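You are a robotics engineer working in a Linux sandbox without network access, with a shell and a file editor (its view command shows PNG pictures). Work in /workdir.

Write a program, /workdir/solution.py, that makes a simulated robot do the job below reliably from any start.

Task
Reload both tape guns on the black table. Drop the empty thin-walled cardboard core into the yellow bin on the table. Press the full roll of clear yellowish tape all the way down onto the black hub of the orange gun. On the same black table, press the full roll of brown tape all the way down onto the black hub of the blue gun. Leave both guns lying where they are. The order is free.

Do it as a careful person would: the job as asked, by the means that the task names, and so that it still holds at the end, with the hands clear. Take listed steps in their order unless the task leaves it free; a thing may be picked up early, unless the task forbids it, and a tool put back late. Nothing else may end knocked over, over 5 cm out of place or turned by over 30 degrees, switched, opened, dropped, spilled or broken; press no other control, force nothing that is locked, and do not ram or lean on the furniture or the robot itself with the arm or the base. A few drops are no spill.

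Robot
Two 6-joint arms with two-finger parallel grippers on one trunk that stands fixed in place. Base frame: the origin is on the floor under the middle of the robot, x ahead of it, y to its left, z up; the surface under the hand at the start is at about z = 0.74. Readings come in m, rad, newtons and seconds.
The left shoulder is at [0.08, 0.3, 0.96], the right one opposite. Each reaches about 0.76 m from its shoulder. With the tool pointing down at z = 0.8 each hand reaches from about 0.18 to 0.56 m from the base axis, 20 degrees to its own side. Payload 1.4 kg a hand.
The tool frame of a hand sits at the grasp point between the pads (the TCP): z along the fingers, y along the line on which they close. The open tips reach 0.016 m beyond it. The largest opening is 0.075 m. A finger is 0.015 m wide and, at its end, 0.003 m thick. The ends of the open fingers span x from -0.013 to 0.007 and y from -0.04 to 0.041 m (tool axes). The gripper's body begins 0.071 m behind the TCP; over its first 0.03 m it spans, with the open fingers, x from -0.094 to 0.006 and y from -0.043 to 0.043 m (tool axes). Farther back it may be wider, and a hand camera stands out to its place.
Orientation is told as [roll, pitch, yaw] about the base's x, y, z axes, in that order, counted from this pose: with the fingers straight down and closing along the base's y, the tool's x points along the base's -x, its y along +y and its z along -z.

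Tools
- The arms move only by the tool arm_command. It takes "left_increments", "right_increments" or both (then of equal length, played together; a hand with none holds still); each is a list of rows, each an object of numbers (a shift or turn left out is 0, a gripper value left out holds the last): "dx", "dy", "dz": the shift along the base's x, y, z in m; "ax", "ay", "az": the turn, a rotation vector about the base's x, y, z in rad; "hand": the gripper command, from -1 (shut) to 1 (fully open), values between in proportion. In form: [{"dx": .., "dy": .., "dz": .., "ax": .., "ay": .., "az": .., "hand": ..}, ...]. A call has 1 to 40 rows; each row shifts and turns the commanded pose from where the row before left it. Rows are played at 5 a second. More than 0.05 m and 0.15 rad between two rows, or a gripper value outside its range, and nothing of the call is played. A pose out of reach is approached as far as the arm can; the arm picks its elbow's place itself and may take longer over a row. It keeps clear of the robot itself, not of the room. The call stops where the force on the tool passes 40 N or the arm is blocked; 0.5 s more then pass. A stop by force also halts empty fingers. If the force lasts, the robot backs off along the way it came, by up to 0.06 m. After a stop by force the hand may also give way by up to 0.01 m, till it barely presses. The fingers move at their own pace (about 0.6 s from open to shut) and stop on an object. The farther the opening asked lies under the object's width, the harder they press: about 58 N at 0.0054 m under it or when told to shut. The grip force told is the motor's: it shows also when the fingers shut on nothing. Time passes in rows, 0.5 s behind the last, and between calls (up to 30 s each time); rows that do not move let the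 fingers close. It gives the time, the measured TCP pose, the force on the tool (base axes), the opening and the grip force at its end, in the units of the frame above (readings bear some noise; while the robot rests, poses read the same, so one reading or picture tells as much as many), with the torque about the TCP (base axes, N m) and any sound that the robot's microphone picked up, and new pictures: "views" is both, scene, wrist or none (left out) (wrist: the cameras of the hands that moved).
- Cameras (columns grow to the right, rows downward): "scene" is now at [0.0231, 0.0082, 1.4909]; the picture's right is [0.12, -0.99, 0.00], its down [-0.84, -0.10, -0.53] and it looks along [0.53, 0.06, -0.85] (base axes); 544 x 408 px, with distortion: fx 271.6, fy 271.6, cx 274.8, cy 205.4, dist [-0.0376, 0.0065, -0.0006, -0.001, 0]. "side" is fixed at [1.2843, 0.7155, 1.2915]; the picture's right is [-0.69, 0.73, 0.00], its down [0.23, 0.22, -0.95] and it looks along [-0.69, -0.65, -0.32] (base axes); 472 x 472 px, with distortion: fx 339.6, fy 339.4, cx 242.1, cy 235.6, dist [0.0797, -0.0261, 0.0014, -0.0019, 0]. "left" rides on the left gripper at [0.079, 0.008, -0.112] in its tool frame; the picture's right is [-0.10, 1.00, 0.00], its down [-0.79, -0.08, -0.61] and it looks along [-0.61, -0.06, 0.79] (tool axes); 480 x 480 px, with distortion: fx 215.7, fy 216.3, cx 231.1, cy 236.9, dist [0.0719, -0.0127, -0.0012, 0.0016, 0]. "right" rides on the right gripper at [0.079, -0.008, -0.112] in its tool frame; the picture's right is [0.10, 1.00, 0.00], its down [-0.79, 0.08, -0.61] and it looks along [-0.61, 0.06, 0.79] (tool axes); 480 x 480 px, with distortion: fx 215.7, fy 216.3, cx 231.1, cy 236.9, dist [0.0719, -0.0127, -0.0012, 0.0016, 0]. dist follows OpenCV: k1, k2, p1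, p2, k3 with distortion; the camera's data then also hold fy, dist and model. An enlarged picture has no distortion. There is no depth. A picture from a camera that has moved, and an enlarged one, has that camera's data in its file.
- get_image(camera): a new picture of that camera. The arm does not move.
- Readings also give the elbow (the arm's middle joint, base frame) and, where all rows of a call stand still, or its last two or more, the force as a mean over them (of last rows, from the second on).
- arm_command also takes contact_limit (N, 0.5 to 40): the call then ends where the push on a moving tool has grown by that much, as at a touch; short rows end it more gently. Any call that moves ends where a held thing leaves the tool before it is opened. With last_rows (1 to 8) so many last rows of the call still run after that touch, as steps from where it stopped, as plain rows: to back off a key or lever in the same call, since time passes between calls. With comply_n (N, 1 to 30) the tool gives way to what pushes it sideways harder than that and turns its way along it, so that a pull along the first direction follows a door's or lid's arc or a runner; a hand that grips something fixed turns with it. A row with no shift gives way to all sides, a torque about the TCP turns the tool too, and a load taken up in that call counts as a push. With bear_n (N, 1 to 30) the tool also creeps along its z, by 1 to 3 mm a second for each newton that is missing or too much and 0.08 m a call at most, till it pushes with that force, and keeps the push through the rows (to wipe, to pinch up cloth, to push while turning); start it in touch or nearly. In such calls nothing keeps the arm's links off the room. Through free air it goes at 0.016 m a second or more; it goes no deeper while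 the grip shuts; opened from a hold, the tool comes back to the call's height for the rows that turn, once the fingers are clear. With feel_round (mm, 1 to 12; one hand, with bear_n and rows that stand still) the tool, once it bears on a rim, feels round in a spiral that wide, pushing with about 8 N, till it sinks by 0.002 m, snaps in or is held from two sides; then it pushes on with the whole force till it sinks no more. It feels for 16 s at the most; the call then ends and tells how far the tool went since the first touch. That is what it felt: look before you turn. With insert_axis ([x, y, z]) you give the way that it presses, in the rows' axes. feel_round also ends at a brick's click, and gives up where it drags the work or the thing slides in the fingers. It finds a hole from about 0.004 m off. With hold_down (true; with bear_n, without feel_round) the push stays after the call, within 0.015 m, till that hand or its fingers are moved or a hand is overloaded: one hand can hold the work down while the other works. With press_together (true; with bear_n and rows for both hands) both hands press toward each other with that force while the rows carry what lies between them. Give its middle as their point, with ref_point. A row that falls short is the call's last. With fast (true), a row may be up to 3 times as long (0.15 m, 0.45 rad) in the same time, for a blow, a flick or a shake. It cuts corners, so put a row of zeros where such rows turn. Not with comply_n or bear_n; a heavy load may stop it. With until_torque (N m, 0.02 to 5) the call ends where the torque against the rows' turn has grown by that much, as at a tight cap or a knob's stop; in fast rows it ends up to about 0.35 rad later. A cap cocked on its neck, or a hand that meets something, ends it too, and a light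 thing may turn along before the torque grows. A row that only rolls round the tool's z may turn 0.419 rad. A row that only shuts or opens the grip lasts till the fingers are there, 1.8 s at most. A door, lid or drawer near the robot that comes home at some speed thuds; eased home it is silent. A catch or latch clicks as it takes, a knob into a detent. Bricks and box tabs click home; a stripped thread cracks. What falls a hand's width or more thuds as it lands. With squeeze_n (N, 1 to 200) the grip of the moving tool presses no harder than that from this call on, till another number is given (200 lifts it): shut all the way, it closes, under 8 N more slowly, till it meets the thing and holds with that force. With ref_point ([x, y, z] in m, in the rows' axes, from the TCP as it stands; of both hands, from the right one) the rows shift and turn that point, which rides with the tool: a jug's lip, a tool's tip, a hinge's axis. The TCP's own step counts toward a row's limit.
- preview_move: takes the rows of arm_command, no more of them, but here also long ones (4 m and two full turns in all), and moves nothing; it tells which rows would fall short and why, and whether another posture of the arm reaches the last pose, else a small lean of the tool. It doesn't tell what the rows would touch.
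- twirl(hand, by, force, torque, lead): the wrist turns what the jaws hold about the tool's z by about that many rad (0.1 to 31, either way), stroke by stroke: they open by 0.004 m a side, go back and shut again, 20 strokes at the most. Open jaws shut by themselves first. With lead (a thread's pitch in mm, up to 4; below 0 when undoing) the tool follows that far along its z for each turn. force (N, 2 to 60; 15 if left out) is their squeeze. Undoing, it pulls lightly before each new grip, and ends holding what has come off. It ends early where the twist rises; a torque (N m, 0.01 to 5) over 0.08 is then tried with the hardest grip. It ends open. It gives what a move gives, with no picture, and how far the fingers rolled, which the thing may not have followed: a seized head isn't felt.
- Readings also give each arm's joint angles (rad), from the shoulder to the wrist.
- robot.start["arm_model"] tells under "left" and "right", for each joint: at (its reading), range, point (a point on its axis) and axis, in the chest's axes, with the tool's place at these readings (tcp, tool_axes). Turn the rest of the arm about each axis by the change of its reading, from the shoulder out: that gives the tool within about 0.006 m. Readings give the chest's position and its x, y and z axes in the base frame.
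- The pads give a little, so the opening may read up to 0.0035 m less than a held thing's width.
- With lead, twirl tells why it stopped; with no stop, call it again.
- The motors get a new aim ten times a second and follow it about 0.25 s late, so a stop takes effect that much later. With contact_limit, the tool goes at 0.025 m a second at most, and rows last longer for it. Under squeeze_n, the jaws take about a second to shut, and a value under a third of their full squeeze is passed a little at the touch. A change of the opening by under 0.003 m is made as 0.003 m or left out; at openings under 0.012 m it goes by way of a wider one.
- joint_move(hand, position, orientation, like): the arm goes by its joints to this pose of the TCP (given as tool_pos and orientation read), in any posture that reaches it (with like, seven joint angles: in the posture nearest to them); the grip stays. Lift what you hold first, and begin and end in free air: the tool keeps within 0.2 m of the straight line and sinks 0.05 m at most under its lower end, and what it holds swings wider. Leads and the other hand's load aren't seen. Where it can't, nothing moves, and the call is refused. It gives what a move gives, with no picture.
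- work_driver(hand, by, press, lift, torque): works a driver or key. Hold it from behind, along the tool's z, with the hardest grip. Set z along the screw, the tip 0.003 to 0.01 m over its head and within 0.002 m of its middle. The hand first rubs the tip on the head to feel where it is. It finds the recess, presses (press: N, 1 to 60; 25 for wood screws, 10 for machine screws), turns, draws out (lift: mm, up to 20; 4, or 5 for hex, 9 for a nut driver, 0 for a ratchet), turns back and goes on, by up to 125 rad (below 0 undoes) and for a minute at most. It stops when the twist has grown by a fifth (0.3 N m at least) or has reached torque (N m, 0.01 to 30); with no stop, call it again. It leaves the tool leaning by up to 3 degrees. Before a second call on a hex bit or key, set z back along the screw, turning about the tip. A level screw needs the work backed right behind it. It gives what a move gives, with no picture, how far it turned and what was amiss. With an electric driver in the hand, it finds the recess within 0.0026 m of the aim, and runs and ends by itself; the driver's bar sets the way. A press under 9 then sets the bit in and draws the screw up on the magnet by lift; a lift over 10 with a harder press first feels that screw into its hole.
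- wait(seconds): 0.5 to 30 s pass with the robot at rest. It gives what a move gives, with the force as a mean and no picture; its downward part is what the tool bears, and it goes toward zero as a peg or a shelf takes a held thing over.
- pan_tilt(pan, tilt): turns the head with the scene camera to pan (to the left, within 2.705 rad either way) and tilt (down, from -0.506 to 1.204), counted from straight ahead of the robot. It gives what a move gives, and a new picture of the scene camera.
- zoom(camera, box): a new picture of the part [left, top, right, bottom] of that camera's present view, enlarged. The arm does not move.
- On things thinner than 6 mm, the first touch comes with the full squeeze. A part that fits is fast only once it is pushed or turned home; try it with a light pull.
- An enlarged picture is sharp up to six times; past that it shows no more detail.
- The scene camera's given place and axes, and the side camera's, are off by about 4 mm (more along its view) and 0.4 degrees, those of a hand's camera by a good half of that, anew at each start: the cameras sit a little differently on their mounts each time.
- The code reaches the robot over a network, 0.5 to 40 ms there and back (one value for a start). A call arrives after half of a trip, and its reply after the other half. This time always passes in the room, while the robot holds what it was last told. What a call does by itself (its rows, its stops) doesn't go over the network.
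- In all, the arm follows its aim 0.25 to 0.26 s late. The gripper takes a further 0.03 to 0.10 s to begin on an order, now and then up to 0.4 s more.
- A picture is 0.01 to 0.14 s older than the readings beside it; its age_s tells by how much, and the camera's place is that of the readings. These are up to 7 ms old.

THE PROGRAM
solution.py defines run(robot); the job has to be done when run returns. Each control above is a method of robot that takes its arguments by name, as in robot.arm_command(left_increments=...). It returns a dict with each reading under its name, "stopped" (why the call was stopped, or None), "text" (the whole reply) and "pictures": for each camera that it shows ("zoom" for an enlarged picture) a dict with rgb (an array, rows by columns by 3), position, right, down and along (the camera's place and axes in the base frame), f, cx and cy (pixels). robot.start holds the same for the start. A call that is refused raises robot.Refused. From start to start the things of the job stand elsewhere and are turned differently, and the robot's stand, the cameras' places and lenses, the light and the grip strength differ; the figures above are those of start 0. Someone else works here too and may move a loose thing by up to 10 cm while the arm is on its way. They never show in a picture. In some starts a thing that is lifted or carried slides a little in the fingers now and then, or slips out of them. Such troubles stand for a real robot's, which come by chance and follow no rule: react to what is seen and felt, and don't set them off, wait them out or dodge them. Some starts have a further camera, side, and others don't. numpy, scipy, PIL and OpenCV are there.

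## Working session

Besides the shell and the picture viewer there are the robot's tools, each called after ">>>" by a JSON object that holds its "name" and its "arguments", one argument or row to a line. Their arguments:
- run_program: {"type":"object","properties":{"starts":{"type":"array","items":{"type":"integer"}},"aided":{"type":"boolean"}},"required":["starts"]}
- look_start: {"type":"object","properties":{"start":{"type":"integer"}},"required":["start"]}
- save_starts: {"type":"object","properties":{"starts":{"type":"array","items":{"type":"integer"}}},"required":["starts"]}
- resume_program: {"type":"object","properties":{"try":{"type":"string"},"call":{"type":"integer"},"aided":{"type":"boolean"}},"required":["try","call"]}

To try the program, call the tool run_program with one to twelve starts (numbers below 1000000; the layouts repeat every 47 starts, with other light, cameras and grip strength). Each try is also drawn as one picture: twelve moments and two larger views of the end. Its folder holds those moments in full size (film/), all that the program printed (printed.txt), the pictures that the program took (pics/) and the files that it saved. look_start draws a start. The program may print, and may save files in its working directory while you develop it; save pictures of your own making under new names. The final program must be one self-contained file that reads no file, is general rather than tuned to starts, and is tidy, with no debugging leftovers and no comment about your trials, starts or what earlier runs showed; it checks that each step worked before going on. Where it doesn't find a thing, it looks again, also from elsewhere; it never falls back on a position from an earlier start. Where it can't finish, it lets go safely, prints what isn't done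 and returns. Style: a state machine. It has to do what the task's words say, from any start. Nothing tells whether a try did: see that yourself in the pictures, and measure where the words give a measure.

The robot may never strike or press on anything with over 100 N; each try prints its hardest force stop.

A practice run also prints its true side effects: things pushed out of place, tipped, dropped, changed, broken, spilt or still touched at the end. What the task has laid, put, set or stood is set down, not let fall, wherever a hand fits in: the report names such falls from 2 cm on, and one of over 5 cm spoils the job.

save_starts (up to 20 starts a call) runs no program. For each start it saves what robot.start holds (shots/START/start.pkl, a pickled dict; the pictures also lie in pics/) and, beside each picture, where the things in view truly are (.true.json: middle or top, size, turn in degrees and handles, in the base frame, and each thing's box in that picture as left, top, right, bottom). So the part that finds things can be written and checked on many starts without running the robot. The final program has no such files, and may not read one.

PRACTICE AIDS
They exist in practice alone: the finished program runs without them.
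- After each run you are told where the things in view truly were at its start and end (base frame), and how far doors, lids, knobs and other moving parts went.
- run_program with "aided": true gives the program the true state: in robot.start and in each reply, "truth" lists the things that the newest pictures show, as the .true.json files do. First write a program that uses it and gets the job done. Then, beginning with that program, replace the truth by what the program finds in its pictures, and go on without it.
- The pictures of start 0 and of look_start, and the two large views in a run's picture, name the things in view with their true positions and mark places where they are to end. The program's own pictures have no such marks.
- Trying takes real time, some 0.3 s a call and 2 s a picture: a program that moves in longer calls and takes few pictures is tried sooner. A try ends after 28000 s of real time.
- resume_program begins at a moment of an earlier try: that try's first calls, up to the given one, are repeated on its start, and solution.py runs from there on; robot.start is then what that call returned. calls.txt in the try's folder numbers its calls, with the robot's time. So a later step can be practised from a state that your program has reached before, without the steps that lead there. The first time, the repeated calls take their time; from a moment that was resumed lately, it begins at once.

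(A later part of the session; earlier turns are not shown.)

```bash
cd /workdir; cat src/d_arm.py src/e_world.py
```

```text
# ---------------------------------------------------------------- the arms

CAMERA = np.array([0.079, 0.0, -0.112])         # the hand camera, in the tool's axes
TIP = np.array([0.007, 0.0, 0.016])             # the fingertips' leading corner, likewise


class Setback(Exception):
    """A step did not go as planned."""


def tool_axes(yaw, pitch):
    """Tool axes for fingers that close level and lean forward by pitch along a heading."""
    yaw, pitch = np.broadcast_arrays(yaw, pitch)
    ahead, cos, sin = heading(yaw), np.cos(pitch)[..., None], np.sin(pitch)[..., None]
    return np.stack([-cos * ahead - sin * UP, np.cross(UP, ahead), sin * ahead - cos * UP], -1)


def apply(axes, vector):
    return (axes @ np.asarray(vector)[..., None])[..., 0]


class Linkage:
    """Closed-form kinematics of an arm, in the angles swing, shoulder, elbow, bend, lean, roll."""

    def __init__(self, model, chest):
        joints = [0, 1, 3, 4, 5, 6]
        point = np.array(model["point"])[joints] + chest
        axis = unit(np.array(model["axis"])[joints])
        tcp, axes = np.array(model["tcp"]) + chest, np.array(model["tool_axes"]).T
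        wrist = point[5] + axis[5] * ((point[4] - point[5]) @ axis[5])
        self.base = np.array([point[0, 0], point[0, 1], point[1, 2]])
        self.offset = gap_xy(point[1], point[0])
        self.upper, self.fore, self.link = np.linalg.norm(np.diff([*point[1:4], wrist], axis=0), axis=1)
        self.wrist = (wrist - tcp) @ axes
        now = self.angles(tcp, axes)
        sense = []
        for i in range(6):
            nudge = turn(0.01 * axis[i])
            sense.append(np.sign(self.angles(point[i] + nudge @ (tcp - point[i]), nudge @ axes)[i] - now[i]))
        ranges = np.array(model["range"])[joints] - np.array(model["at"])[joints, None]
        self.low, self.high = np.sort(now[:, None] + np.array(sense)[:, None] * ranges, axis=1).T
        self.low[2] = max(self.low[2], 0.25)

    def angles(self, position, axes):
        """The angles that put the tool at a pose."""
        wrist = position + apply(axes, self.wrist) - self.base
        swing = np.arctan2(wrist[..., 1], wrist[..., 0])
        ahead, fingers = heading(swing), axes[..., 2]
        pitch = np.arctan2((fingers * ahead).sum(-1), -fingers[..., 2])
        lean = np.arcsin(np.clip((fingers * np.cross(UP, ahead)).sum(-1), -1, 1))
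        out = np.hypot(wrist[..., 0], wrist[..., 1]) - self.offset - self.link * np.sin(pitch)
        rise = wrist[..., 2] + self.link * np.cos(pitch)
        cosine = (out ** 2 + rise ** 2 - self.upper ** 2 - self.fore ** 2) / (2 * self.upper * self.fore)
        elbow = np.arccos(np.clip(cosine, -1, 1)) - np.maximum(cosine - 1, 0)
        shoulder = np.arctan2(out, rise) - np.arctan2(self.fore * np.sin(elbow), self.upper + self.fore * np.cos(elbow))
        back = tool_axes(swing, pitch)[..., 0]
        roll = np.arctan2((axes[..., 0] * np.cross(fingers, back)).sum(-1), (axes[..., 0] * back).sum(-1))
        return np.stack([swing, shoulder, elbow, np.pi - pitch - shoulder - elbow, lean, roll], -1)

    def joints(self, angles):
        """Places of the shoulder, the elbow, the forearm's end and the wrist."""
        ahead = heading(angles[..., 0])
        slopes = np.cumsum(angles[..., 1:4], -1)[..., None]
        lengths = np.array([self.upper, self.fore, self.link])[:, None]
        links = lengths * (np.sin(slopes) * ahead[..., None, :] + np.cos(slopes) * UP)
        shoulder = (self.base + self.offset * ahead)[..., None, :]
        return np.concatenate([shoulder, shoulder + np.cumsum(links, -2)], -2)

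    def pose(self, angles):
        """The tool's pose at these angles."""
        level = tool_axes(angles[..., 0], np.pi - angles[..., 1:4].sum(-1))
        axes = level @ Rotation.from_euler("XZ", angles[..., 4:] * [-1, 1]).as_matrix()
        return self.joints(angles)[..., 3, :] - apply(axes, self.wrist), axes

    def slack(self, position, axes):
        """How far the joint nearest to its end is from it; below zero the pose is out of reach."""
        angles = self.angles(position, axes)
        return np.minimum(angles - self.low, self.high - angles).min(-1)

    def nearest(self, position, axes):
        """The pose itself or, where that is out of reach, one close to it."""
        if self.slack(position, axes) >= 0:
            return position, axes
        angles = self.angles(position, axes)
        angles[1:4] += np.array([-0.5, 1.0, -0.5]) * max(self.low[2] - angles[2], 0)
        return self.pose(np.clip(angles, self.low, self.high))


@dataclass
class Load:
    """A tube in the fingers: its rim's centre and normal in the tool's axes."""
    kind: str
    centre: np.ndarray
    normal: np.ndarray

    @property
    def in_sight(self):
        """Whether the hand camera stands far enough above the rim to measure it."""
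        return (CAMERA - self.centre) @ self.normal > 0.03

    @property
    def depth(self):
        """How far the fingertips reach into the tube."""
        return (self.centre - TIP) @ self.normal

    def rim(self, position, axes):
        return Rim(position + apply(axes, self.centre), apply(axes, self.normal))

    def balls(self):
        """Balls (x, y, z, radius) that fill the tube, in the tool's axes."""
        out, size = spokes(self.normal, 12), 0.012
        top, bottom = (self.centre - depth * self.normal for depth in (size, TUBE_HEIGHT - size))
        ring = (RADIUS[self.kind] - size) * out
        rings = [top + ring, bottom + ring, bottom + 0.02 * out[::3]]
        return np.pad(np.concatenate(rings), ((0, 0), (0, 1)), constant_values=size)


def hand_balls(opening):
    """Balls (x, y, z, radius) that fill the gripper and its camera, in the tool's axes."""
    finger = [(0.003, 0.002, 0.012, 0.004), (-0.006, 0.002, 0.012, 0.004), (0.001, 0.004, -0.006, 0.006),
              (-0.014, 0.003, -0.006, 0.005), (-0.001, 0.008, -0.026, 0.009), (-0.024, 0.006, -0.026, 0.008),
              (-0.004, 0.012, -0.047, 0.012), (-0.04, 0.01, -0.047, 0.012), (-0.006, 0.016, -0.068, 0.014),
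              (-0.045, 0.014, -0.068, 0.014), (-0.084, 0.008, -0.068, 0.011)]
    fingers = [(x, side * (opening / 2 + y), z, r) for side in (1, -1) for x, y, z, r in finger]
    body = [(x, y, -0.09, 0.022) for x in (-0.015, -0.045, -0.075) for y in (-0.024, 0.024)]
    wrist = [(-0.044, 0, -0.13, 0.034), (-0.044, 0, -0.17, 0.04)]
    camera = [(0.02, 0, -0.126, 0.01), (0.05, 0, -0.124, 0.01), (0.085, 0, -0.12, 0.026)]
    return np.array(fingers + body + wrist + camera)


class Arm:
    """One arm: what it was last told, what it reads, and its moves.

    The soft joints stop short of what they are told, so the arm keeps a lead (shift and turn)
    that it adds to its orders.
    """

    def __init__(self, link, name):
        self.link, self.name = link, name
        self.linkage = Linkage(link.reply["arm_model"][name], np.array(link.reply["chest position"]))
        self.load = None
        self.opening = OPEN
        self.told = self.pose
        self.lead = np.zeros(6)
        outward = np.sign(self.linkage.base[1]) * 1.45
        aside = flat(self.linkage.base) + 0.26 * heading(outward) + (TABLE + 0.235) * UP
        self.rest = aside, tool_axes(outward, 0.0)

    @property
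    def pose(self):
        reply = self.link.reply
        axes = Rotation.from_euler("xyz", reply[self.name + "_orientation"]).as_matrix() @ FINGERS_DOWN
        return np.array(reply[self.name + "_tool_pos"], float), axes

    @property
    def gap(self):
        return self.link.reply[self.name + "_finger_gap"]

    @property
    def push(self):
        """The upward force on the tool."""
        return self.link.reply[self.name + "_wrist_force"][2]

    @property
    def parked(self):
        return gap_xy(self.pose[0], self.rest[0]) < 0.05

    def pinches(self, kind):
        """Whether the fingers are shut on something as thick as that tube's wall."""
        return self.opening == 0 and max(wall(kind) - 0.005, 0.002) < self.gap < wall(kind) + 0.005

    def balls(self, position, axes, opening, load=None):
        """The hand, and what it holds, as balls in the base frame."""
        local = hand_balls(opening) if load is None else np.vstack([hand_balls(opening), load.balls()])
        return position[..., None, :] + local[:, :3] @ np.swapaxes(axes, -1, -2), local[:, 3]

    def play(self, poses, opening=None, still=0):
        """Send the tool through the poses, a row each, then stand for some rows."""
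        rows, (position, axes) = [], self.told
        for next_position, next_axes in (self.linkage.nearest(*pose) for pose in poses):
            step = np.r_[next_position - position, turn_vector(next_axes @ axes.T)]
            parts = int(max(np.linalg.norm(step[:3]) / 0.049, np.linalg.norm(step[3:]) / 0.148)) + 1
            rows += [dict(zip(("dx", "dy", "dz", "ax", "ay", "az"), map(float, step / parts))) for _ in range(parts)]
            position, axes = next_position, next_axes
        rows += [{"dx": 0.0} for _ in range(still)]
        if opening is not None:
            rows[0]["hand"] = float(np.clip(2 * opening / OPEN - 1, -1, 1))
            self.opening = opening
        for first in range(0, len(rows), 40):
            reply = self.link.call("arm_command", **{self.name + "_increments": rows[first:first + 40]})
            if reply["stopped"] or "as far as the arm can" in reply["text"]:
                self.told, self.lead = self.pose, np.zeros(6)
                raise Setback(f"the {self.name} arm stopped: {reply['stopped'] or 'out of reach'}")
        self.told = position, axes

    def line(self, position, axes, pace=0.02, opening=None, still=1):
        """Tell the tool a straight way to a pose."""
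        start, start_axes = self.told
        spin = turn_vector(axes @ start_axes.T)
        count = int(max(np.linalg.norm(position - start) / pace, np.linalg.norm(spin) / 0.08)) + 1
        shares = np.arange(1, count + 1) / count
        self.play([(start + (position - start) * s, turn(spin * s) @ start_axes) for s in shares], opening, still)

    def steer(self, position, axes, pace=0.012):
        """Move to a pose, leading the soft joints by what they fell short the last time."""
        self.line(position + self.lead[:3], turn(self.lead[3:]) @ axes, pace)
        return self.learn(position, axes)

    def settle(self, position, axes, within=0.003):
        """Steer to a pose again and again until the tool is there."""
        for _ in range(4):
            if abs(self.steer(position, axes)[:3]).max() < within:
                break

    def learn(self, position, axes):
        """Add to the lead how far the tool is from a pose that it was to reach; gives that miss."""
        reached, reached_axes = self.pose
        miss = np.r_[position - reached, turn_vector(axes @ reached_axes.T)]
        limit = np.repeat([0.035, 0.1], 3)
        self.lead = np.clip(self.lead + miss, -limit, limit)
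        return miss

    def take_lead(self):
        """Take the lead from what the tool is told now; gives the tool's pose."""
        self.lead = np.zeros(6)
        self.learn(*self.told)
        return self.pose

    def rise(self, height):
        """Go straight up, at first in short steps that hold the tool to its line."""
        position, axes = self.take_lead()
        for step in (0.01, 0.02, height):
            self.steer(position + step * UP, axes, pace=0.015)

    def push_down(self, distance, force):
        """Sink straight by a distance, or until the tool presses with a force; gives the distance left."""
        position, axes = self.take_lead()
        left, ordered, lift = distance, 0.0, self.lead[2]
        while left > 0.003:
            lag = ordered - (distance - left)
            if lag > 0.06 or (lag > 0.012 and self.push > force):
                break
            ordered += min(left, 0.01)
            self.lead[2] = lift
            self.steer(position - ordered * UP, axes, pace=0.006)
            left = distance - (position[2] - self.pose[0][2])
        return left

    def relax(self):
        """Stop straining against what the tool rests on."""
        self.line(*self.pose)
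        self.lead = np.zeros(6)

    def grip(self, opening):
        self.play([], opening, still=4)


class Link:
    """The robot, with its newest readings."""

    def __init__(self, robot):
        self.robot, self.reply = robot, robot.start

    def call(self, name, **arguments):
        try:
            reply = getattr(self.robot, name)(**arguments)
        except self.robot.Refused as refusal:
            raise Setback(f"{name} was refused: {refusal}") from refusal
        if "left_tool_pos" in reply:
            self.reply = reply
        return reply


# ---------------------------------------------------------------- the table

# Upright blocks (x0, y0, x1, y1, radius, height) in a gun's frame, whose origin is its hub.
HUB_BLOCKS = [(0, 0, 0, 0, 0.04, HUB_TOP), (0, 0, 0, 0, 0.012, 0.097)]
GUN_BLOCKS = [(0.086, 0.003, 0.086, -0.053, 0.006, 0.079), (0.035, -0.1, 0.062, -0.099, 0.021, 0.084),
              (0.08, -0.088, 0.1, -0.068, 0.006, 0.08), (0.1, -0.068, 0.118, -0.075, 0.004, 0.08),
              (0.02, -0.114, -0.025, -0.122, 0.003, 0.08), (0.105, -0.002, 0.198, 0.026, 0.021, 0.058)]
# The robot's own plate, arm feet and mast, in the base frame.
ROBOT_BLOCKS = [(0.06, -0.34, 0.06, 0.34, 0.107, 0.853), (0.147, -0.425, 0.147, 0.425, 0.02, 0.853),
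                (0.06, 0.3, 0.06, 0.3, 0.055, 1.0), (0.06, -0.3, 0.06, -0.3, 0.055, 1.0), (0, 0, 0, 0, 0.05, 1.6)]


@dataclass
class Placed:
    """Where a gun's hub or the bin's middle stands on the table, and which way it lies."""
    foot: np.ndarray
    heading: float

    def to_base(self, points):
        return self.foot + np.asarray(points, float) @ turn(self.heading * UP).T

    def to_own(self, points):
        return (points - self.foot) @ turn(self.heading * UP)

    def blocks(self, own):
        return [(*self.to_base([x0, y0, 0])[:2], *self.to_base([x1, y1, 0])[:2], radius, TABLE + height)
                for x0, y0, x1, y1, radius, height in own]


@dataclass
class World:
    """What was last seen of the things."""
    tubes: dict = field(default_factory=dict)
    guns: dict = field(default_factory=dict)
    bin: Placed = None

    def blocks(self, without=()):
        """All obstacles as upright blocks, less the tubes and the guns' hubs named in `without`."""
        blocks = list(ROBOT_BLOCKS)
        for kind, rim in self.tubes.items():
            if kind not in without:
                top = rim.centre[2] + RADIUS[kind] * np.sin(rim.tilt)
                blocks.append((*rim.centre[:2], *rim.foot[:2], RADIUS[kind], top))
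        for colour, gun in self.guns.items():
            blocks += gun.blocks(GUN_BLOCKS + ([] if colour in without else HUB_BLOCKS))
        if self.bin:
            x, y, height = BIN_SIZE / [2, 2, 1] - [0.003, 0.003, 0]
            corners = [(x, y), (-x, y), (-x, -y), (x, -y)]
            blocks += self.bin.blocks([(*corners[i - 1], *corners[i], 0.004, height) for i in range(4)])
        return np.array(blocks)

    def clearance(self, centres, radii, without=()):
        """The least distance from sets of balls to the table and what stands on it."""
        x, y, z = np.moveaxis(centres, -1, 0)
        least = z - TABLE
        for x0, y0, x1, y1, radius, top in self.blocks(without):
            dx, dy = x1 - x0, y1 - y0
            share = np.clip(((x - x0) * dx + (y - y0) * dy) / (dx * dx + dy * dy + 1e-12), 0, 1)
            beside, above = np.hypot(x - x0 - share * dx, y - y0 - share * dy) - radius, z - top
            outside = np.hypot(np.maximum(beside, 0), np.maximum(above, 0))
            least = np.minimum(least, outside + np.minimum(np.maximum(beside, above), 0))
        return (least - radii).min(-1)

    def in_bin(self, point):
        return self.bin is not None and bool((abs(self.bin.to_own(point)[:2]) < BIN_SIZE[:2] / 2).all())

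    def over_seat(self, kind):
        """How far a roll on its own hub is from being home; None if it isn't on it."""
        rim, gun = self.tubes.get(kind), self.guns.get(GUN_OF.get(kind))
        if rim is None or gun is None or gap_xy(rim.foot, gun.foot) > 0.012 or rim.foot[2] > TABLE + HUB_TOP - 0.005:
            return None
        return rim.foot[2] - TABLE - SEAT


class Eyes:
    """The cameras. The head camera is levelled on the rims that stand on the table."""

    def __init__(self, link):
        self.link = link
        self.shift, self.twist = np.zeros(3), np.eye(3)
        self.levelled = False
        self.whole = None

    def corrected(self, picture):
        view = View(picture)
        view.position, view.axes = view.position + view.axes @ self.shift, view.axes @ self.twist
        return view

    def aim(self, pan, tilt):
        self.whole = self.corrected(self.link.call("pan_tilt", pan=float(pan), tilt=float(tilt))["pictures"]["scene"])
        return self.whole

    def overview(self):
        self.whole = self.corrected(self.link.call("get_image", camera="scene")["pictures"]["scene"])
        return self.whole

    def close_up(self, point, half):
        """An enlarged head picture that shows at least `half` metres round a point."""
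        size = self.whole.size
        box = size / size[1] * np.clip(half / self.whole.pixel_size(point), size[1] / 12, size[1] / 2)
        middle = np.clip(self.whole.project(point), box, size - box)
        corners = [int(round(v)) for v in np.r_[middle - box, middle + box]]
        return self.corrected(self.link.call("zoom", camera="scene", box=corners)["pictures"]["zoom"])

    def from_hand(self, arm):
        return View(self.link.call("get_image", camera=arm.name)["pictures"][arm.name])

    def level(self, rims):
        """Find the head camera's error in height and tilt from rims known to stand on the table."""
        view = self.whole

        def misses(x):
            tilt = turn(np.r_[x[1:], 0])
            heights = np.array([view.position[2] + x[0] + (tilt @ (rim.centre - view.position))[2] for rim in rims])
            leans = np.ravel([(tilt @ rim.normal)[:2] for rim in rims])
            return np.r_[(heights - TABLE - TUBE_HEIGHT) / 0.0007, leans / 0.0025, x / [0.006, 0.008, 0.008]]

        x = least_squares(misses, np.zeros(3), x_scale=0.005, loss="soft_l1").x
        tilt = turn(np.r_[x[1:], 0])
        self.shift, self.twist = x[0] * view.axes[2], view.axes.T @ tilt @ view.axes
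        for rim in rims:
            rim.centre, rim.normal = view.position + x[0] * UP + tilt @ (rim.centre - view.position), tilt @ rim.normal
        view.position, view.axes = view.position + x[0] * UP, tilt @ view.axes
        self.levelled = True

    @staticmethod
    def places(height, step):
        """A grid over all that is in front of the robot, at a height over the table."""
        return grid(np.arange(0.15, 1.0, step), span(0.85, step), [TABLE + height])[:, :, 0]

    def find_tubes(self, world, wanted):
        """Add the standing tubes of this view to the world, until the wanted kinds are there."""
        found = []
        for guess in rim_guesses(self.whole, self.places(TUBE_HEIGHT + 0.003, 0.0025), UP, 0.7, 15, len(RADIUS) + 3):
            if wanted <= set(world.tubes):
                break
            view = self.close_up(guess, 0.09)
            rim = find_rim(view, guess, within=0.025, least=0.6)
            if rim and abs(rim.foot[2] - TABLE - 0.03) < 0.06:
                kind = "core" if world.in_bin(rim.centre) else tube_kind(view, rim)
                if world.tubes.setdefault(kind, rim) is rim and rim.tilt < 0.04 and abs(rim.foot[2] - TABLE) < 0.02:
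                    found.append(rim)
        if found and not self.levelled:
            self.level(found)

    def knob_near(self, foot, colour, within=0.03):
        """A hub's foot from a close look at its knob, or None."""
        top = flat(foot) + (TABLE + KNOB_TOP) * UP
        view = self.close_up(top, within + 0.04)
        if within > 0.05:
            top, score = find_knob(view, top, within, colour)
            if score < KNOB_MATCH or not view.shows(top, 30):
                return None
            within = 0.006
        top, score = find_knob(view, top, within, colour)
        return top - KNOB_TOP * UP if score >= KNOB_MATCH else None

    def find_gun(self, colour, last=None):
        """A gun, sought first where it was last seen and then wherever its colour shows; or None."""
        searches = [(last.foot, 0.03)] if last else []
        searches += [(guess, 0.16) for guess in gun_guesses(self.whole, self.places(0.05, 0.005), colour)]
        for around, within in searches:
            foot = self.knob_near(around, colour, within)
            if foot is not None:
                return Placed(foot, gun_heading(self.whole, foot, colour))
        return None

    def find_bin(self):
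        finder = BinFinder(self.whole)
        for guess in finder.guesses(self.places(0.07, 0.005)):
            pose, score = finder.fit(guess)
            if score >= BIN_MATCH:
                return Placed(np.r_[pose[:2], TABLE], pose[2])
        return None

    def bin_mouth(self, placed):
        """How yellow each square millimetre of the bin's opening looks."""
        own = grid(span(BIN_SIZE[0] / 2 - 0.008, 0.001), span(BIN_SIZE[1] / 2 - 0.008, 0.001), BIN_SIZE[2:])[:, :, 0]
        view = self.close_up(placed.foot + BIN_SIZE[2] * UP, 0.14)
        return blur(paint(view.colours(placed.to_base(own)), "yellow"), 1.5)

    def has_moved(self, foot, colour):
        """Whether a thing's colour shows round it where it didn't in the last whole picture."""
        places = foot + grid(span(0.3, 0.004), span(0.3, 0.004), [0.05])[:, :, 0]
        before, now = (blur(paint(view.colours(places), colour), 1.0) for view in (self.whole, self.overview()))
        new = (now > 0.6) & (maximum_filter(before, 5) < 0.2)
        note('new paint', colour, new.sum(), (before > 0.6).sum())
        return new.sum() > 20 + 0.15 * (before > 0.6).sum()
```

```bash
cd /workdir; cat src/a_base.py src/c_things.py; cat dev_tail.py; cat t_plan.py
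```

```text
"""Reload two tape guns and drop the spent core into the bin.

The core and the two rolls are all "tubes": each is found by the bright cardboard rim at its
upper end and is taken by its wall. The head camera finds the things and guides each roll
onto its hub; the hand cameras guide the grasps and the pressing. The job is a state machine
that surveys the table after each step and picks the next one from what it sees:

    SURVEY -> CHOOSE -> APPROACH -> GRASP -> DROP            -> SURVEY    (core into the bin)
                                          -> ALIGN -> MOUNT  -> SURVEY    (roll onto its hub)
                                          -> STAND           -> SURVEY    (to a handier place)
                     -> PRESS                                -> SURVEY    (roll all the way down)
                     -> END

A step whose check fails leads to RECOVER, which sets down what is held and clears the hand.
"""
from collections import Counter
from dataclasses import dataclass, field
from enum import Enum, auto

import cv2
import numpy as np
from scipy.ndimage import map_coordinates, maximum_filter
from scipy.optimize import least_squares, minimize
from scipy.spatial.transform import Rotation, Slerp

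# Sizes of the things, in metres.
TABLE = 0.740                                   # height of the table's top
TUBE_HEIGHT = 0.072
BORE, CARD = 0.0384, 0.0421                     # inner and outer radius of the cardboard
RADIUS = {"core": CARD, "clear": 0.058, "brown": 0.056}
TAPE_EDGE, TAPE_INSET = 0.0579, 0.0006          # a full roll's outer edge: radius, depth under the rim
SEAT, HUB_TOP, KNOB_TOP = 0.0063, 0.072, 0.0893  # heights of a gun's parts over the table
BIN_SIZE = np.array([0.235, 0.150, 0.125])
GUN_OF = {"clear": "orange", "brown": "blue"}

# Openings of the gripper: the widest, and the play beside a wall when taking it and letting it go.
OPEN = 0.075
GRASP_PLAY = 0.026
RELEASE_PLAY = 0.016
DROP_OPENING = 0.03

# The least scores at which a knob and the bin count as found.
KNOB_MATCH = 0.58
BIN_MATCH = 1.7

UP = np.array([0.0, 0.0, 1.0])
FINGERS_DOWN = np.diag([-1.0, 1.0, -1.0])


# ---------------------------------------------------------------- geometry

def wall(kind):
    """The thickness of a tube's wall."""
    return RADIUS[kind] - BORE


def unit(v):
    return v / np.maximum(np.linalg.norm(v, axis=-1, keepdims=True), 1e-12)


def turn(vector):
    return Rotation.from_rotvec(vector).as_matrix()


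def turn_vector(matrix):
    return Rotation.from_matrix(matrix).as_rotvec()


def turn_onto(a, b):
    """The smallest rotation that takes the unit vector a to b."""
    return turn(unit(np.cross(a, b)) * angle_between(a, b))


def angle_between(a, b):
    return float(np.arctan2(np.linalg.norm(np.cross(a, b)), a @ b))


def flat(v):
    return np.asarray(v) * [1.0, 1.0, 0.0]


def gap_xy(a, b):
    return float(np.linalg.norm(flat(a - b)))


def heading(angle):
    angle = np.asarray(angle, float)
    return np.stack([np.cos(angle), np.sin(angle), np.zeros_like(angle)], -1)


def bearing(v):
    return float(np.arctan2(v[1], v[0]))


def spokes(normal, count):
    """Unit vectors evenly spread round a normal."""
    return heading(np.arange(count) * 2 * np.pi / count) @ turn_onto(UP, normal).T


def grid(*axes):
    return np.stack(np.meshgrid(*axes, indexing="ij"), -1)


def span(half, step):
    """Evenly spaced values from -half to half."""
    count = int(round(half / step))
    return np.arange(-count, count + 1) * step


def peaks(score, apart, count):
    """Indices of the highest local maxima of an array."""
    found = np.argwhere((score == maximum_filter(score, apart)) & (score > 0))
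    return [tuple(i) for i in sorted(found, key=lambda i: -score[tuple(i)])[:count]]


def tube_kind(view, rim):
    """Tell the tubes apart by what lies just outside the cardboard."""
    out = spokes(rim.normal, 48)
    card = np.median(view.colours(rim.centre + (BORE + CARD) / 2 * out), axis=0)
    wound = view.colours(rim.centre + 0.049 * out) / np.maximum(card, 1)
    red, green, _ = np.median(wound, axis=0)
    if np.quantile(wound[:, 0], 0.35) < 0.36:
        return "core"
    return "brown" if red > 1.08 * green else "clear"


def paint(rgb, colour):
    """How much each pixel is of a gun's or the bin's colour, from 0 to 1."""
    red, green, blue = np.moveaxis(rgb, -1, 0)
    if colour == "orange":
        share = (red - 1.2 * green) / (red + 25) / 0.3
    elif colour == "blue":
        share = ((blue - red) / (blue + 40) - 0.25) / 0.25 * (green > 0.3 * blue)
    else:
        share = ((np.minimum(red, green) - blue) / (np.maximum(red, green) + 25) - 0.3) / 0.3
    return np.clip(share, 0, 1).astype(np.float32)


def gun_guesses(view, places, colour):
    """Those of a grid of places round which most of a gun's colour shows."""
    step = abs(places[1, 0, 0] - places[0, 0, 0])
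    colours = view.colours(places)
    bright = np.clip(colours.max(-1) / 150, 0, 1)
    score = blur(paint(colours, colour) * bright, 0.04 / step)
    return [places[i] for i in peaks(score - 0.01, int(0.12 / step), 3)]


def knob_pattern(lean, step):
    """A hub's top as seen on the plane of its knob; lean is the shift per unit of depth."""
    xy = grid(span(0.045, step), span(0.045, step))

    def disc(radius, depth):
        return np.linalg.norm(xy - lean * depth, axis=-1) < radius

    nut, washer = disc(0.0055, -0.002), disc(0.0078, 0.0)
    knob = np.any([disc(0.0113, depth) for depth in np.linspace(0, 0.011, 6)], axis=0)
    mask = (disc(0.026, 0.017) | disc(0.0135, 0.0)).astype(np.float32)
    colour = (knob & ~washer & ~nut).astype(np.float32)
    white = np.maximum(nut, 0.4 * washer).astype(np.float32)
    return blur(colour, 0.0007 / step), blur(white, 0.0007 / step), mask


def find_knob(view, around, within, colour):
    """The middle of a hub's knob on the level of `around`, and how well it matches."""
    step = 0.0005 if within < 0.05 else 0.001
    sight = view.position - around
    pattern, white, mask = knob_pattern(sight[:2] / sight[2], step)
    offsets = span(within + 0.045, step)
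    places = around + grid(offsets, offsets, [0.0])[:, :, 0]
    colours = view.colours(places)

    def match(image, template):
        image = image + 0.02 * (np.indices(image.shape).sum(0) % 2).astype(np.float32)
        return np.nan_to_num(cv2.matchTemplate(image, template, cv2.TM_CCOEFF_NORMED, mask=mask))

    score = (match(paint(colours, colour), pattern) + match(colours.min(-1) / 255, white)) / 2
    row, column = np.unravel_index(score.argmax(), score.shape)
    return places[row + len(mask) // 2, column + len(mask) // 2], float(score.max())


def gun_heading(view, hub, colour):
    """Which way a gun lies: the turn that best lays its painted parts on its colour."""
    handle = [(x, 0.27 * x - 0.027 + side, 0.055) for x in np.linspace(0.11, 0.2, 7) for side in (-0.013, 0.013)]
    head = [(x, y, 0.082) for x in (0.025, 0.035, 0.06, 0.07) for y in (-0.092, -0.108)]
    plate = [(x, y, 0.003) for x in (0.03, 0.05) for y in (-0.05, -0.07)]
    parts = np.array(handle + head + plate)
    painted = blur(paint(view.rgb, colour), 0.004 / view.pixel_size(hub))
    angles = np.radians(np.arange(0.0, 360.0, 2.0))
    return max(angles, key=lambda a: view.sample(painted, hub + parts @ turn(a * UP).T).mean())


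class BinFinder:
    """Scores poses (x, y, turn) of the bin against a picture. Its x runs from its low end to its high end."""

    # Corners: the four at the top, the four at the bottom, the two of the low end's edge.
    CORNERS = np.array([(x * (BIN_SIZE[0] / 2 - inset), y * (BIN_SIZE[1] / 2 - inset), z)
                        for z, inset, count in ((BIN_SIZE[2], 0.001, 4), (0.0, 0.006, 4), (0.068, 0.003, 2))
                        for x, y in [(-1, -1), (-1, 1), (1, 1), (1, -1)][:count]])
    WALLS = np.array([(8, 9, 5, 4), (1, 2, 6, 5), (2, 3, 7, 6), (3, 0, 4, 7)])
    OUTWARD = np.array([(-1, 0, 0), (0, 1, 0), (1, 0, 0), (0, -1, 0)])

    def __init__(self, view):
        self.view = view
        red, green, blue = np.moveaxis(view.rgb, -1, 0)
        self.yellow = np.clip((np.log((np.minimum(red, green) + 6) / (blue + 6)) - 0.25) / 0.4, 0, 1)
        self.vivid = np.clip((np.minimum(red, green) - blue) / 100, 0, 1)

    def corners(self, pose):
        """The pixels of the bin's corners."""
        return self.view.project(Placed(np.r_[pose[:2], TABLE], pose[2]).to_base(self.CORNERS))

    def patch_score(self, pose, yellow):
        """Yellow within the silhouette, less what yellow lies just outside it."""
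        pixels = self.corners(pose)
        margin = max(int(0.12 * np.ptp(pixels, axis=0).min()), 1)
        low = np.clip(pixels.min(0).astype(int) - margin - 1, 0, self.view.size - 2)
        high = np.clip(pixels.max(0).astype(int) + margin + 2, low + 2, self.view.size)
        yellow = yellow[low[1]:high[1], low[0]:high[0]]
        inside = np.zeros(yellow.shape, np.uint8)
        for face in [*self.WALLS, (4, 5, 6, 7)]:
            cv2.fillConvexPoly(inside, np.round((pixels[list(face)] - low) * 16).astype(np.int32), 1, shift=4)
        around = cv2.dilate(inside, np.ones((2 * margin + 1,) * 2, np.uint8)) - inside
        return cv2.mean(yellow, inside)[0] - cv2.mean(yellow, around)[0]

    def edge_score(self, pose, image, reach):
        """The share of the bin's visible edges that the picture shows."""
        sight = Placed(np.r_[pose[:2], TABLE], pose[2]).to_own(self.view.position)
        facing = self.OUTWARD @ sight > abs(self.OUTWARD) @ BIN_SIZE / 2
        edges = [*self.WALLS[:, :2], (0, 8), (1, 9), *self.WALLS[facing, 2:]]
        edges += [self.WALLS[i, [0, 3]] for i in range(4) if facing[i] or facing[i - 1]]
        ends = self.corners(pose)[np.array(edges)]
        along = ends[:, 1] - ends[:, 0]
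        across = unit(along[:, ::-1] * [1, -1]) * reach
        points = ends[:, None, 0] + along[:, None] * np.linspace(0.06, 0.94, 14)[:, None]
        left, right = points + across[:, None], points - across[:, None]
        step = sum(abs(self.view.at_pixels(channel, left) - self.view.at_pixels(channel, right)) for channel in image)
        return float(np.average(np.tanh(step / 0.25).mean(1), weights=np.linalg.norm(along, axis=1) + 1e-6))

    def guesses(self, places):
        """Those of a grid of places at which a bin-sized patch of vivid yellow shows."""
        step = abs(places[1, 0, 0] - places[0, 0, 0])
        yellow = self.view.sample(self.vivid, places)
        score = blur(yellow, 0.05 / step) - 0.8 * blur(yellow, 0.13 / step)
        return [places[i] for i in peaks(score, int(0.12 / step), 4)]

    def fit(self, around):
        """The best pose near a place, and its score."""
        def polish(score, pose, size):
            simplex = np.vstack([pose, pose + np.diag([size, size, 8 * size])])
            options = dict(initial_simplex=simplex, xatol=size / 15, fatol=1e-3, maxfev=90)
            result = minimize(lambda p: -score(p), pose, method="Nelder-Mead", options=options)
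            return result.x, -result.fun

        def patch(pose):
            return self.patch_score(pose, self.yellow)

        def patch_and_edges(width):
            sigma = max(width / self.view.pixel_size(around), 0.7)
            image = [blur(np.log(self.view.rgb[..., i] + 25), sigma) for i in (0, 2)]
            return lambda pose: patch(pose) + self.edge_score(pose, image, 1.5 * sigma)

        coarse, fine = patch_and_edges(0.005), patch_and_edges(0.001)
        rough = [polish(patch, np.r_[around[:2], angle], 0.03) for angle in np.arange(8) * np.pi / 4]
        rough.sort(key=lambda fit: -fit[1])
        poses = [pose + [0, 0, flip] for pose, _ in rough[:3] for flip in (0, np.pi)]
        fits = [polish(fine, polish(coarse, pose, 0.01)[0], 0.003) for pose in poses]
        pose, score = max(fits, key=lambda fit: fit[1])
        return pose, score + self.patch_score(pose, self.vivid)


# ---- dev wrapper
import pickle as _pk, time as _tm, traceback as _tb
np.set_printoptions(suppress=True, linewidth=200, precision=1)
_LOG = []
_F = []
_N = {'empty tape core': 'core', 'clear tape roll': 'clear', 'brown tape stock roll': 'brown', 'orange tape gun hub': 'Ohub',
      'blue tape gun hub': 'Bhub', 'parts bin': 'bin'}


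_print = print


def print(*a):
    if str(a[0]).startswith('Not done'):
        _print(*a)
    note('PRINT', *a)


def note(*a):
    if not _F:
        _F.append(open('log.txt', 'w'))
    _print('      #', *[round(float(x), 3) if isinstance(x, (float, np.floating)) else x for x in a], file=_F[0], flush=True)


class _Proxy:
    def __init__(s, robot):
        s.robot, s.start, s.Refused, s.n, s.last = robot, robot.start, robot.Refused, 0, {}
        s.show(robot.start)

    def show(s, r):
        out = []
        for t in r.get('truth', []):
            if t['name'] in _N:
                v = (t.get('centre', t.get('top')), t.get('tilt'), t.get('yaw') if _N[t['name']] in ('Ohub', 'Bhub', 'bin') else None)
                if s.last.get(t['name']) != v:
                    out.append('%s %s t%s y%s' % (_N[t['name']], *v))
                s.last[t['name']] = v
        if out:
            note('   TRUE', ' | '.join(out))

    def __getattr__(s, name):
        def call(**k):
            r = getattr(s.robot, name)(**k)
            s.n += 1
            _LOG.append((name, k, {a: b for a, b in r.items() if a != 'pictures'}))
            line = '%d %s' % (s.n, name)
            if name == 'arm_command':
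                h = 'left' if 'left_increments' in k else 'right'
                line += ' %s n%d t%.1f pos%s gap %.4f F%s' % (h[0], len(k[h + '_increments']), r['time_s'], r[h + '_tool_pos'], r[h + '_finger_gap'], r[h + '_wrist_force'])
                extra = [l for l in r['text'].split('\n') if l.split(':')[0] not in r]
                if extra or r['stopped']:
                    line += ' !! %s %s' % (r['stopped'], extra)
            else:
                line += ' ' + str(k.get('camera', k))
            note(line)
            s.show(r)
            return r
        return call


def _wrap(name):
    f = getattr(Job, name)

    def g(self):
        t = _tm.process_time()
        note('=====', name.upper(), self.kind)
        try:
            r = f(self)
        except Setback as e:
            note('SETBACK', e)
            raise
        if name == 'survey':
            w = self.world
            note('world', {k: (np.round(v.centre * 1000, 1).tolist(), round(np.degrees(v.tilt), 1)) for k, v in w.tubes.items()},
                 {k: np.round(v.foot[:2] * 1000, 1).tolist() for k, v in w.guns.items()}, w.bin and (np.round(w.bin.foot[:2], 3).tolist(), round(np.degrees(w.bin.heading))))
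        if name == 'choose' and r is State.APPROACH:
            e = self.errand
            note('errand', self.kind, e.arm.name, 'pitch', round(np.degrees(np.arctan2(-e.load.normal[0], -e.load.normal[2]))), 'side', int(np.sign(e.load.centre[1])), 'yaw', round(np.degrees(bearing(np.cross(e.axes[:, 1], UP)))), 'cost', e.cost, e.goal, e.spot)
        note('cpu', _tm.process_time() - t)
        return r
    setattr(Job, name, g)


for _s in State:
    if _s is not State.END:
        _wrap(_s.name.lower())


def run(robot):
    try:
        Job(_Proxy(robot)).run()
    except Exception:
        note(_tb.format_exc())
        raise
    finally:
        _pk.dump(_LOG, open('log.pkl', 'wb'))
from solution import *
from dev import truth
from builtins import print
import pickle,time,sys
np.set_printoptions(suppress=True,linewidth=200,precision=3)
class R: pass
N={'core':'empty tape core','clear':'clear tape roll','brown':'brown tape stock roll'}
def world(s):
    T=truth(s); w=World()
    for k,n in N.items(): w.tubes[k]=Rim(np.array(T[n]['centre'])+[0,0,0.036],UP)
    o=T['orange tape gun hub']; h=np.radians(o['yaw']+90)
    w.guns['orange']=Placed(np.r_[o['top'][:2],TABLE],h)
    w.guns['blue']=Placed(w.guns['orange'].to_base([0.063,0.2485,0]),h)
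    w.bin=Placed(np.r_[T['parts bin']['centre'][:2],TABLE],np.radians(T['parts bin']['yaw']+90))
    return w
def setup(s):
    r=R(); r.start=pickle.load(open(f'shots/{s}/start.pkl','rb')); L=Link(r)
    return [Arm(L,'left'),Arm(L,'right')],world(s)
if __name__=='__main__':
  for s in map(int,sys.argv[1:]):
    arms,w=setup(s)
    line='%2d'%s
    for k in N:
        t=time.time(); e=plan_errand(arms,w,k,np.array([0.023,0,1.49]),True)
        if e is None: line+=' | %s NONE'%k; continue
        line+=' | %s %s p%2.0f s%+d c%.1f %s'%(k,e.arm.name[0],np.degrees(np.arctan2(-e.load.normal[0], -e.load.normal[2])),np.sign(e.load.centre[1]),e.cost,'' if e.spot is None else e.spot)
        if k=='core':
            c,(p,Q,sink)=plan_drop(e.arm,w,e.load,np.array([0.023,0,1.49])); del w.tubes['core']; line+=' pitch%.0f sink%.2f'%(np.degrees(np.arccos(-Q[2,2])),sink)
        else:
            seat=Rim(w.guns[GUN_OF[k]].foot+0.078*UP,UP); line+=' pr%.1f'%min(plan_press(a,w,k,seat)[0] for a in arms)
        line+=' %.0fs'%(time.time()-t) if time.time()-t>2 else ''
    print(line)
```

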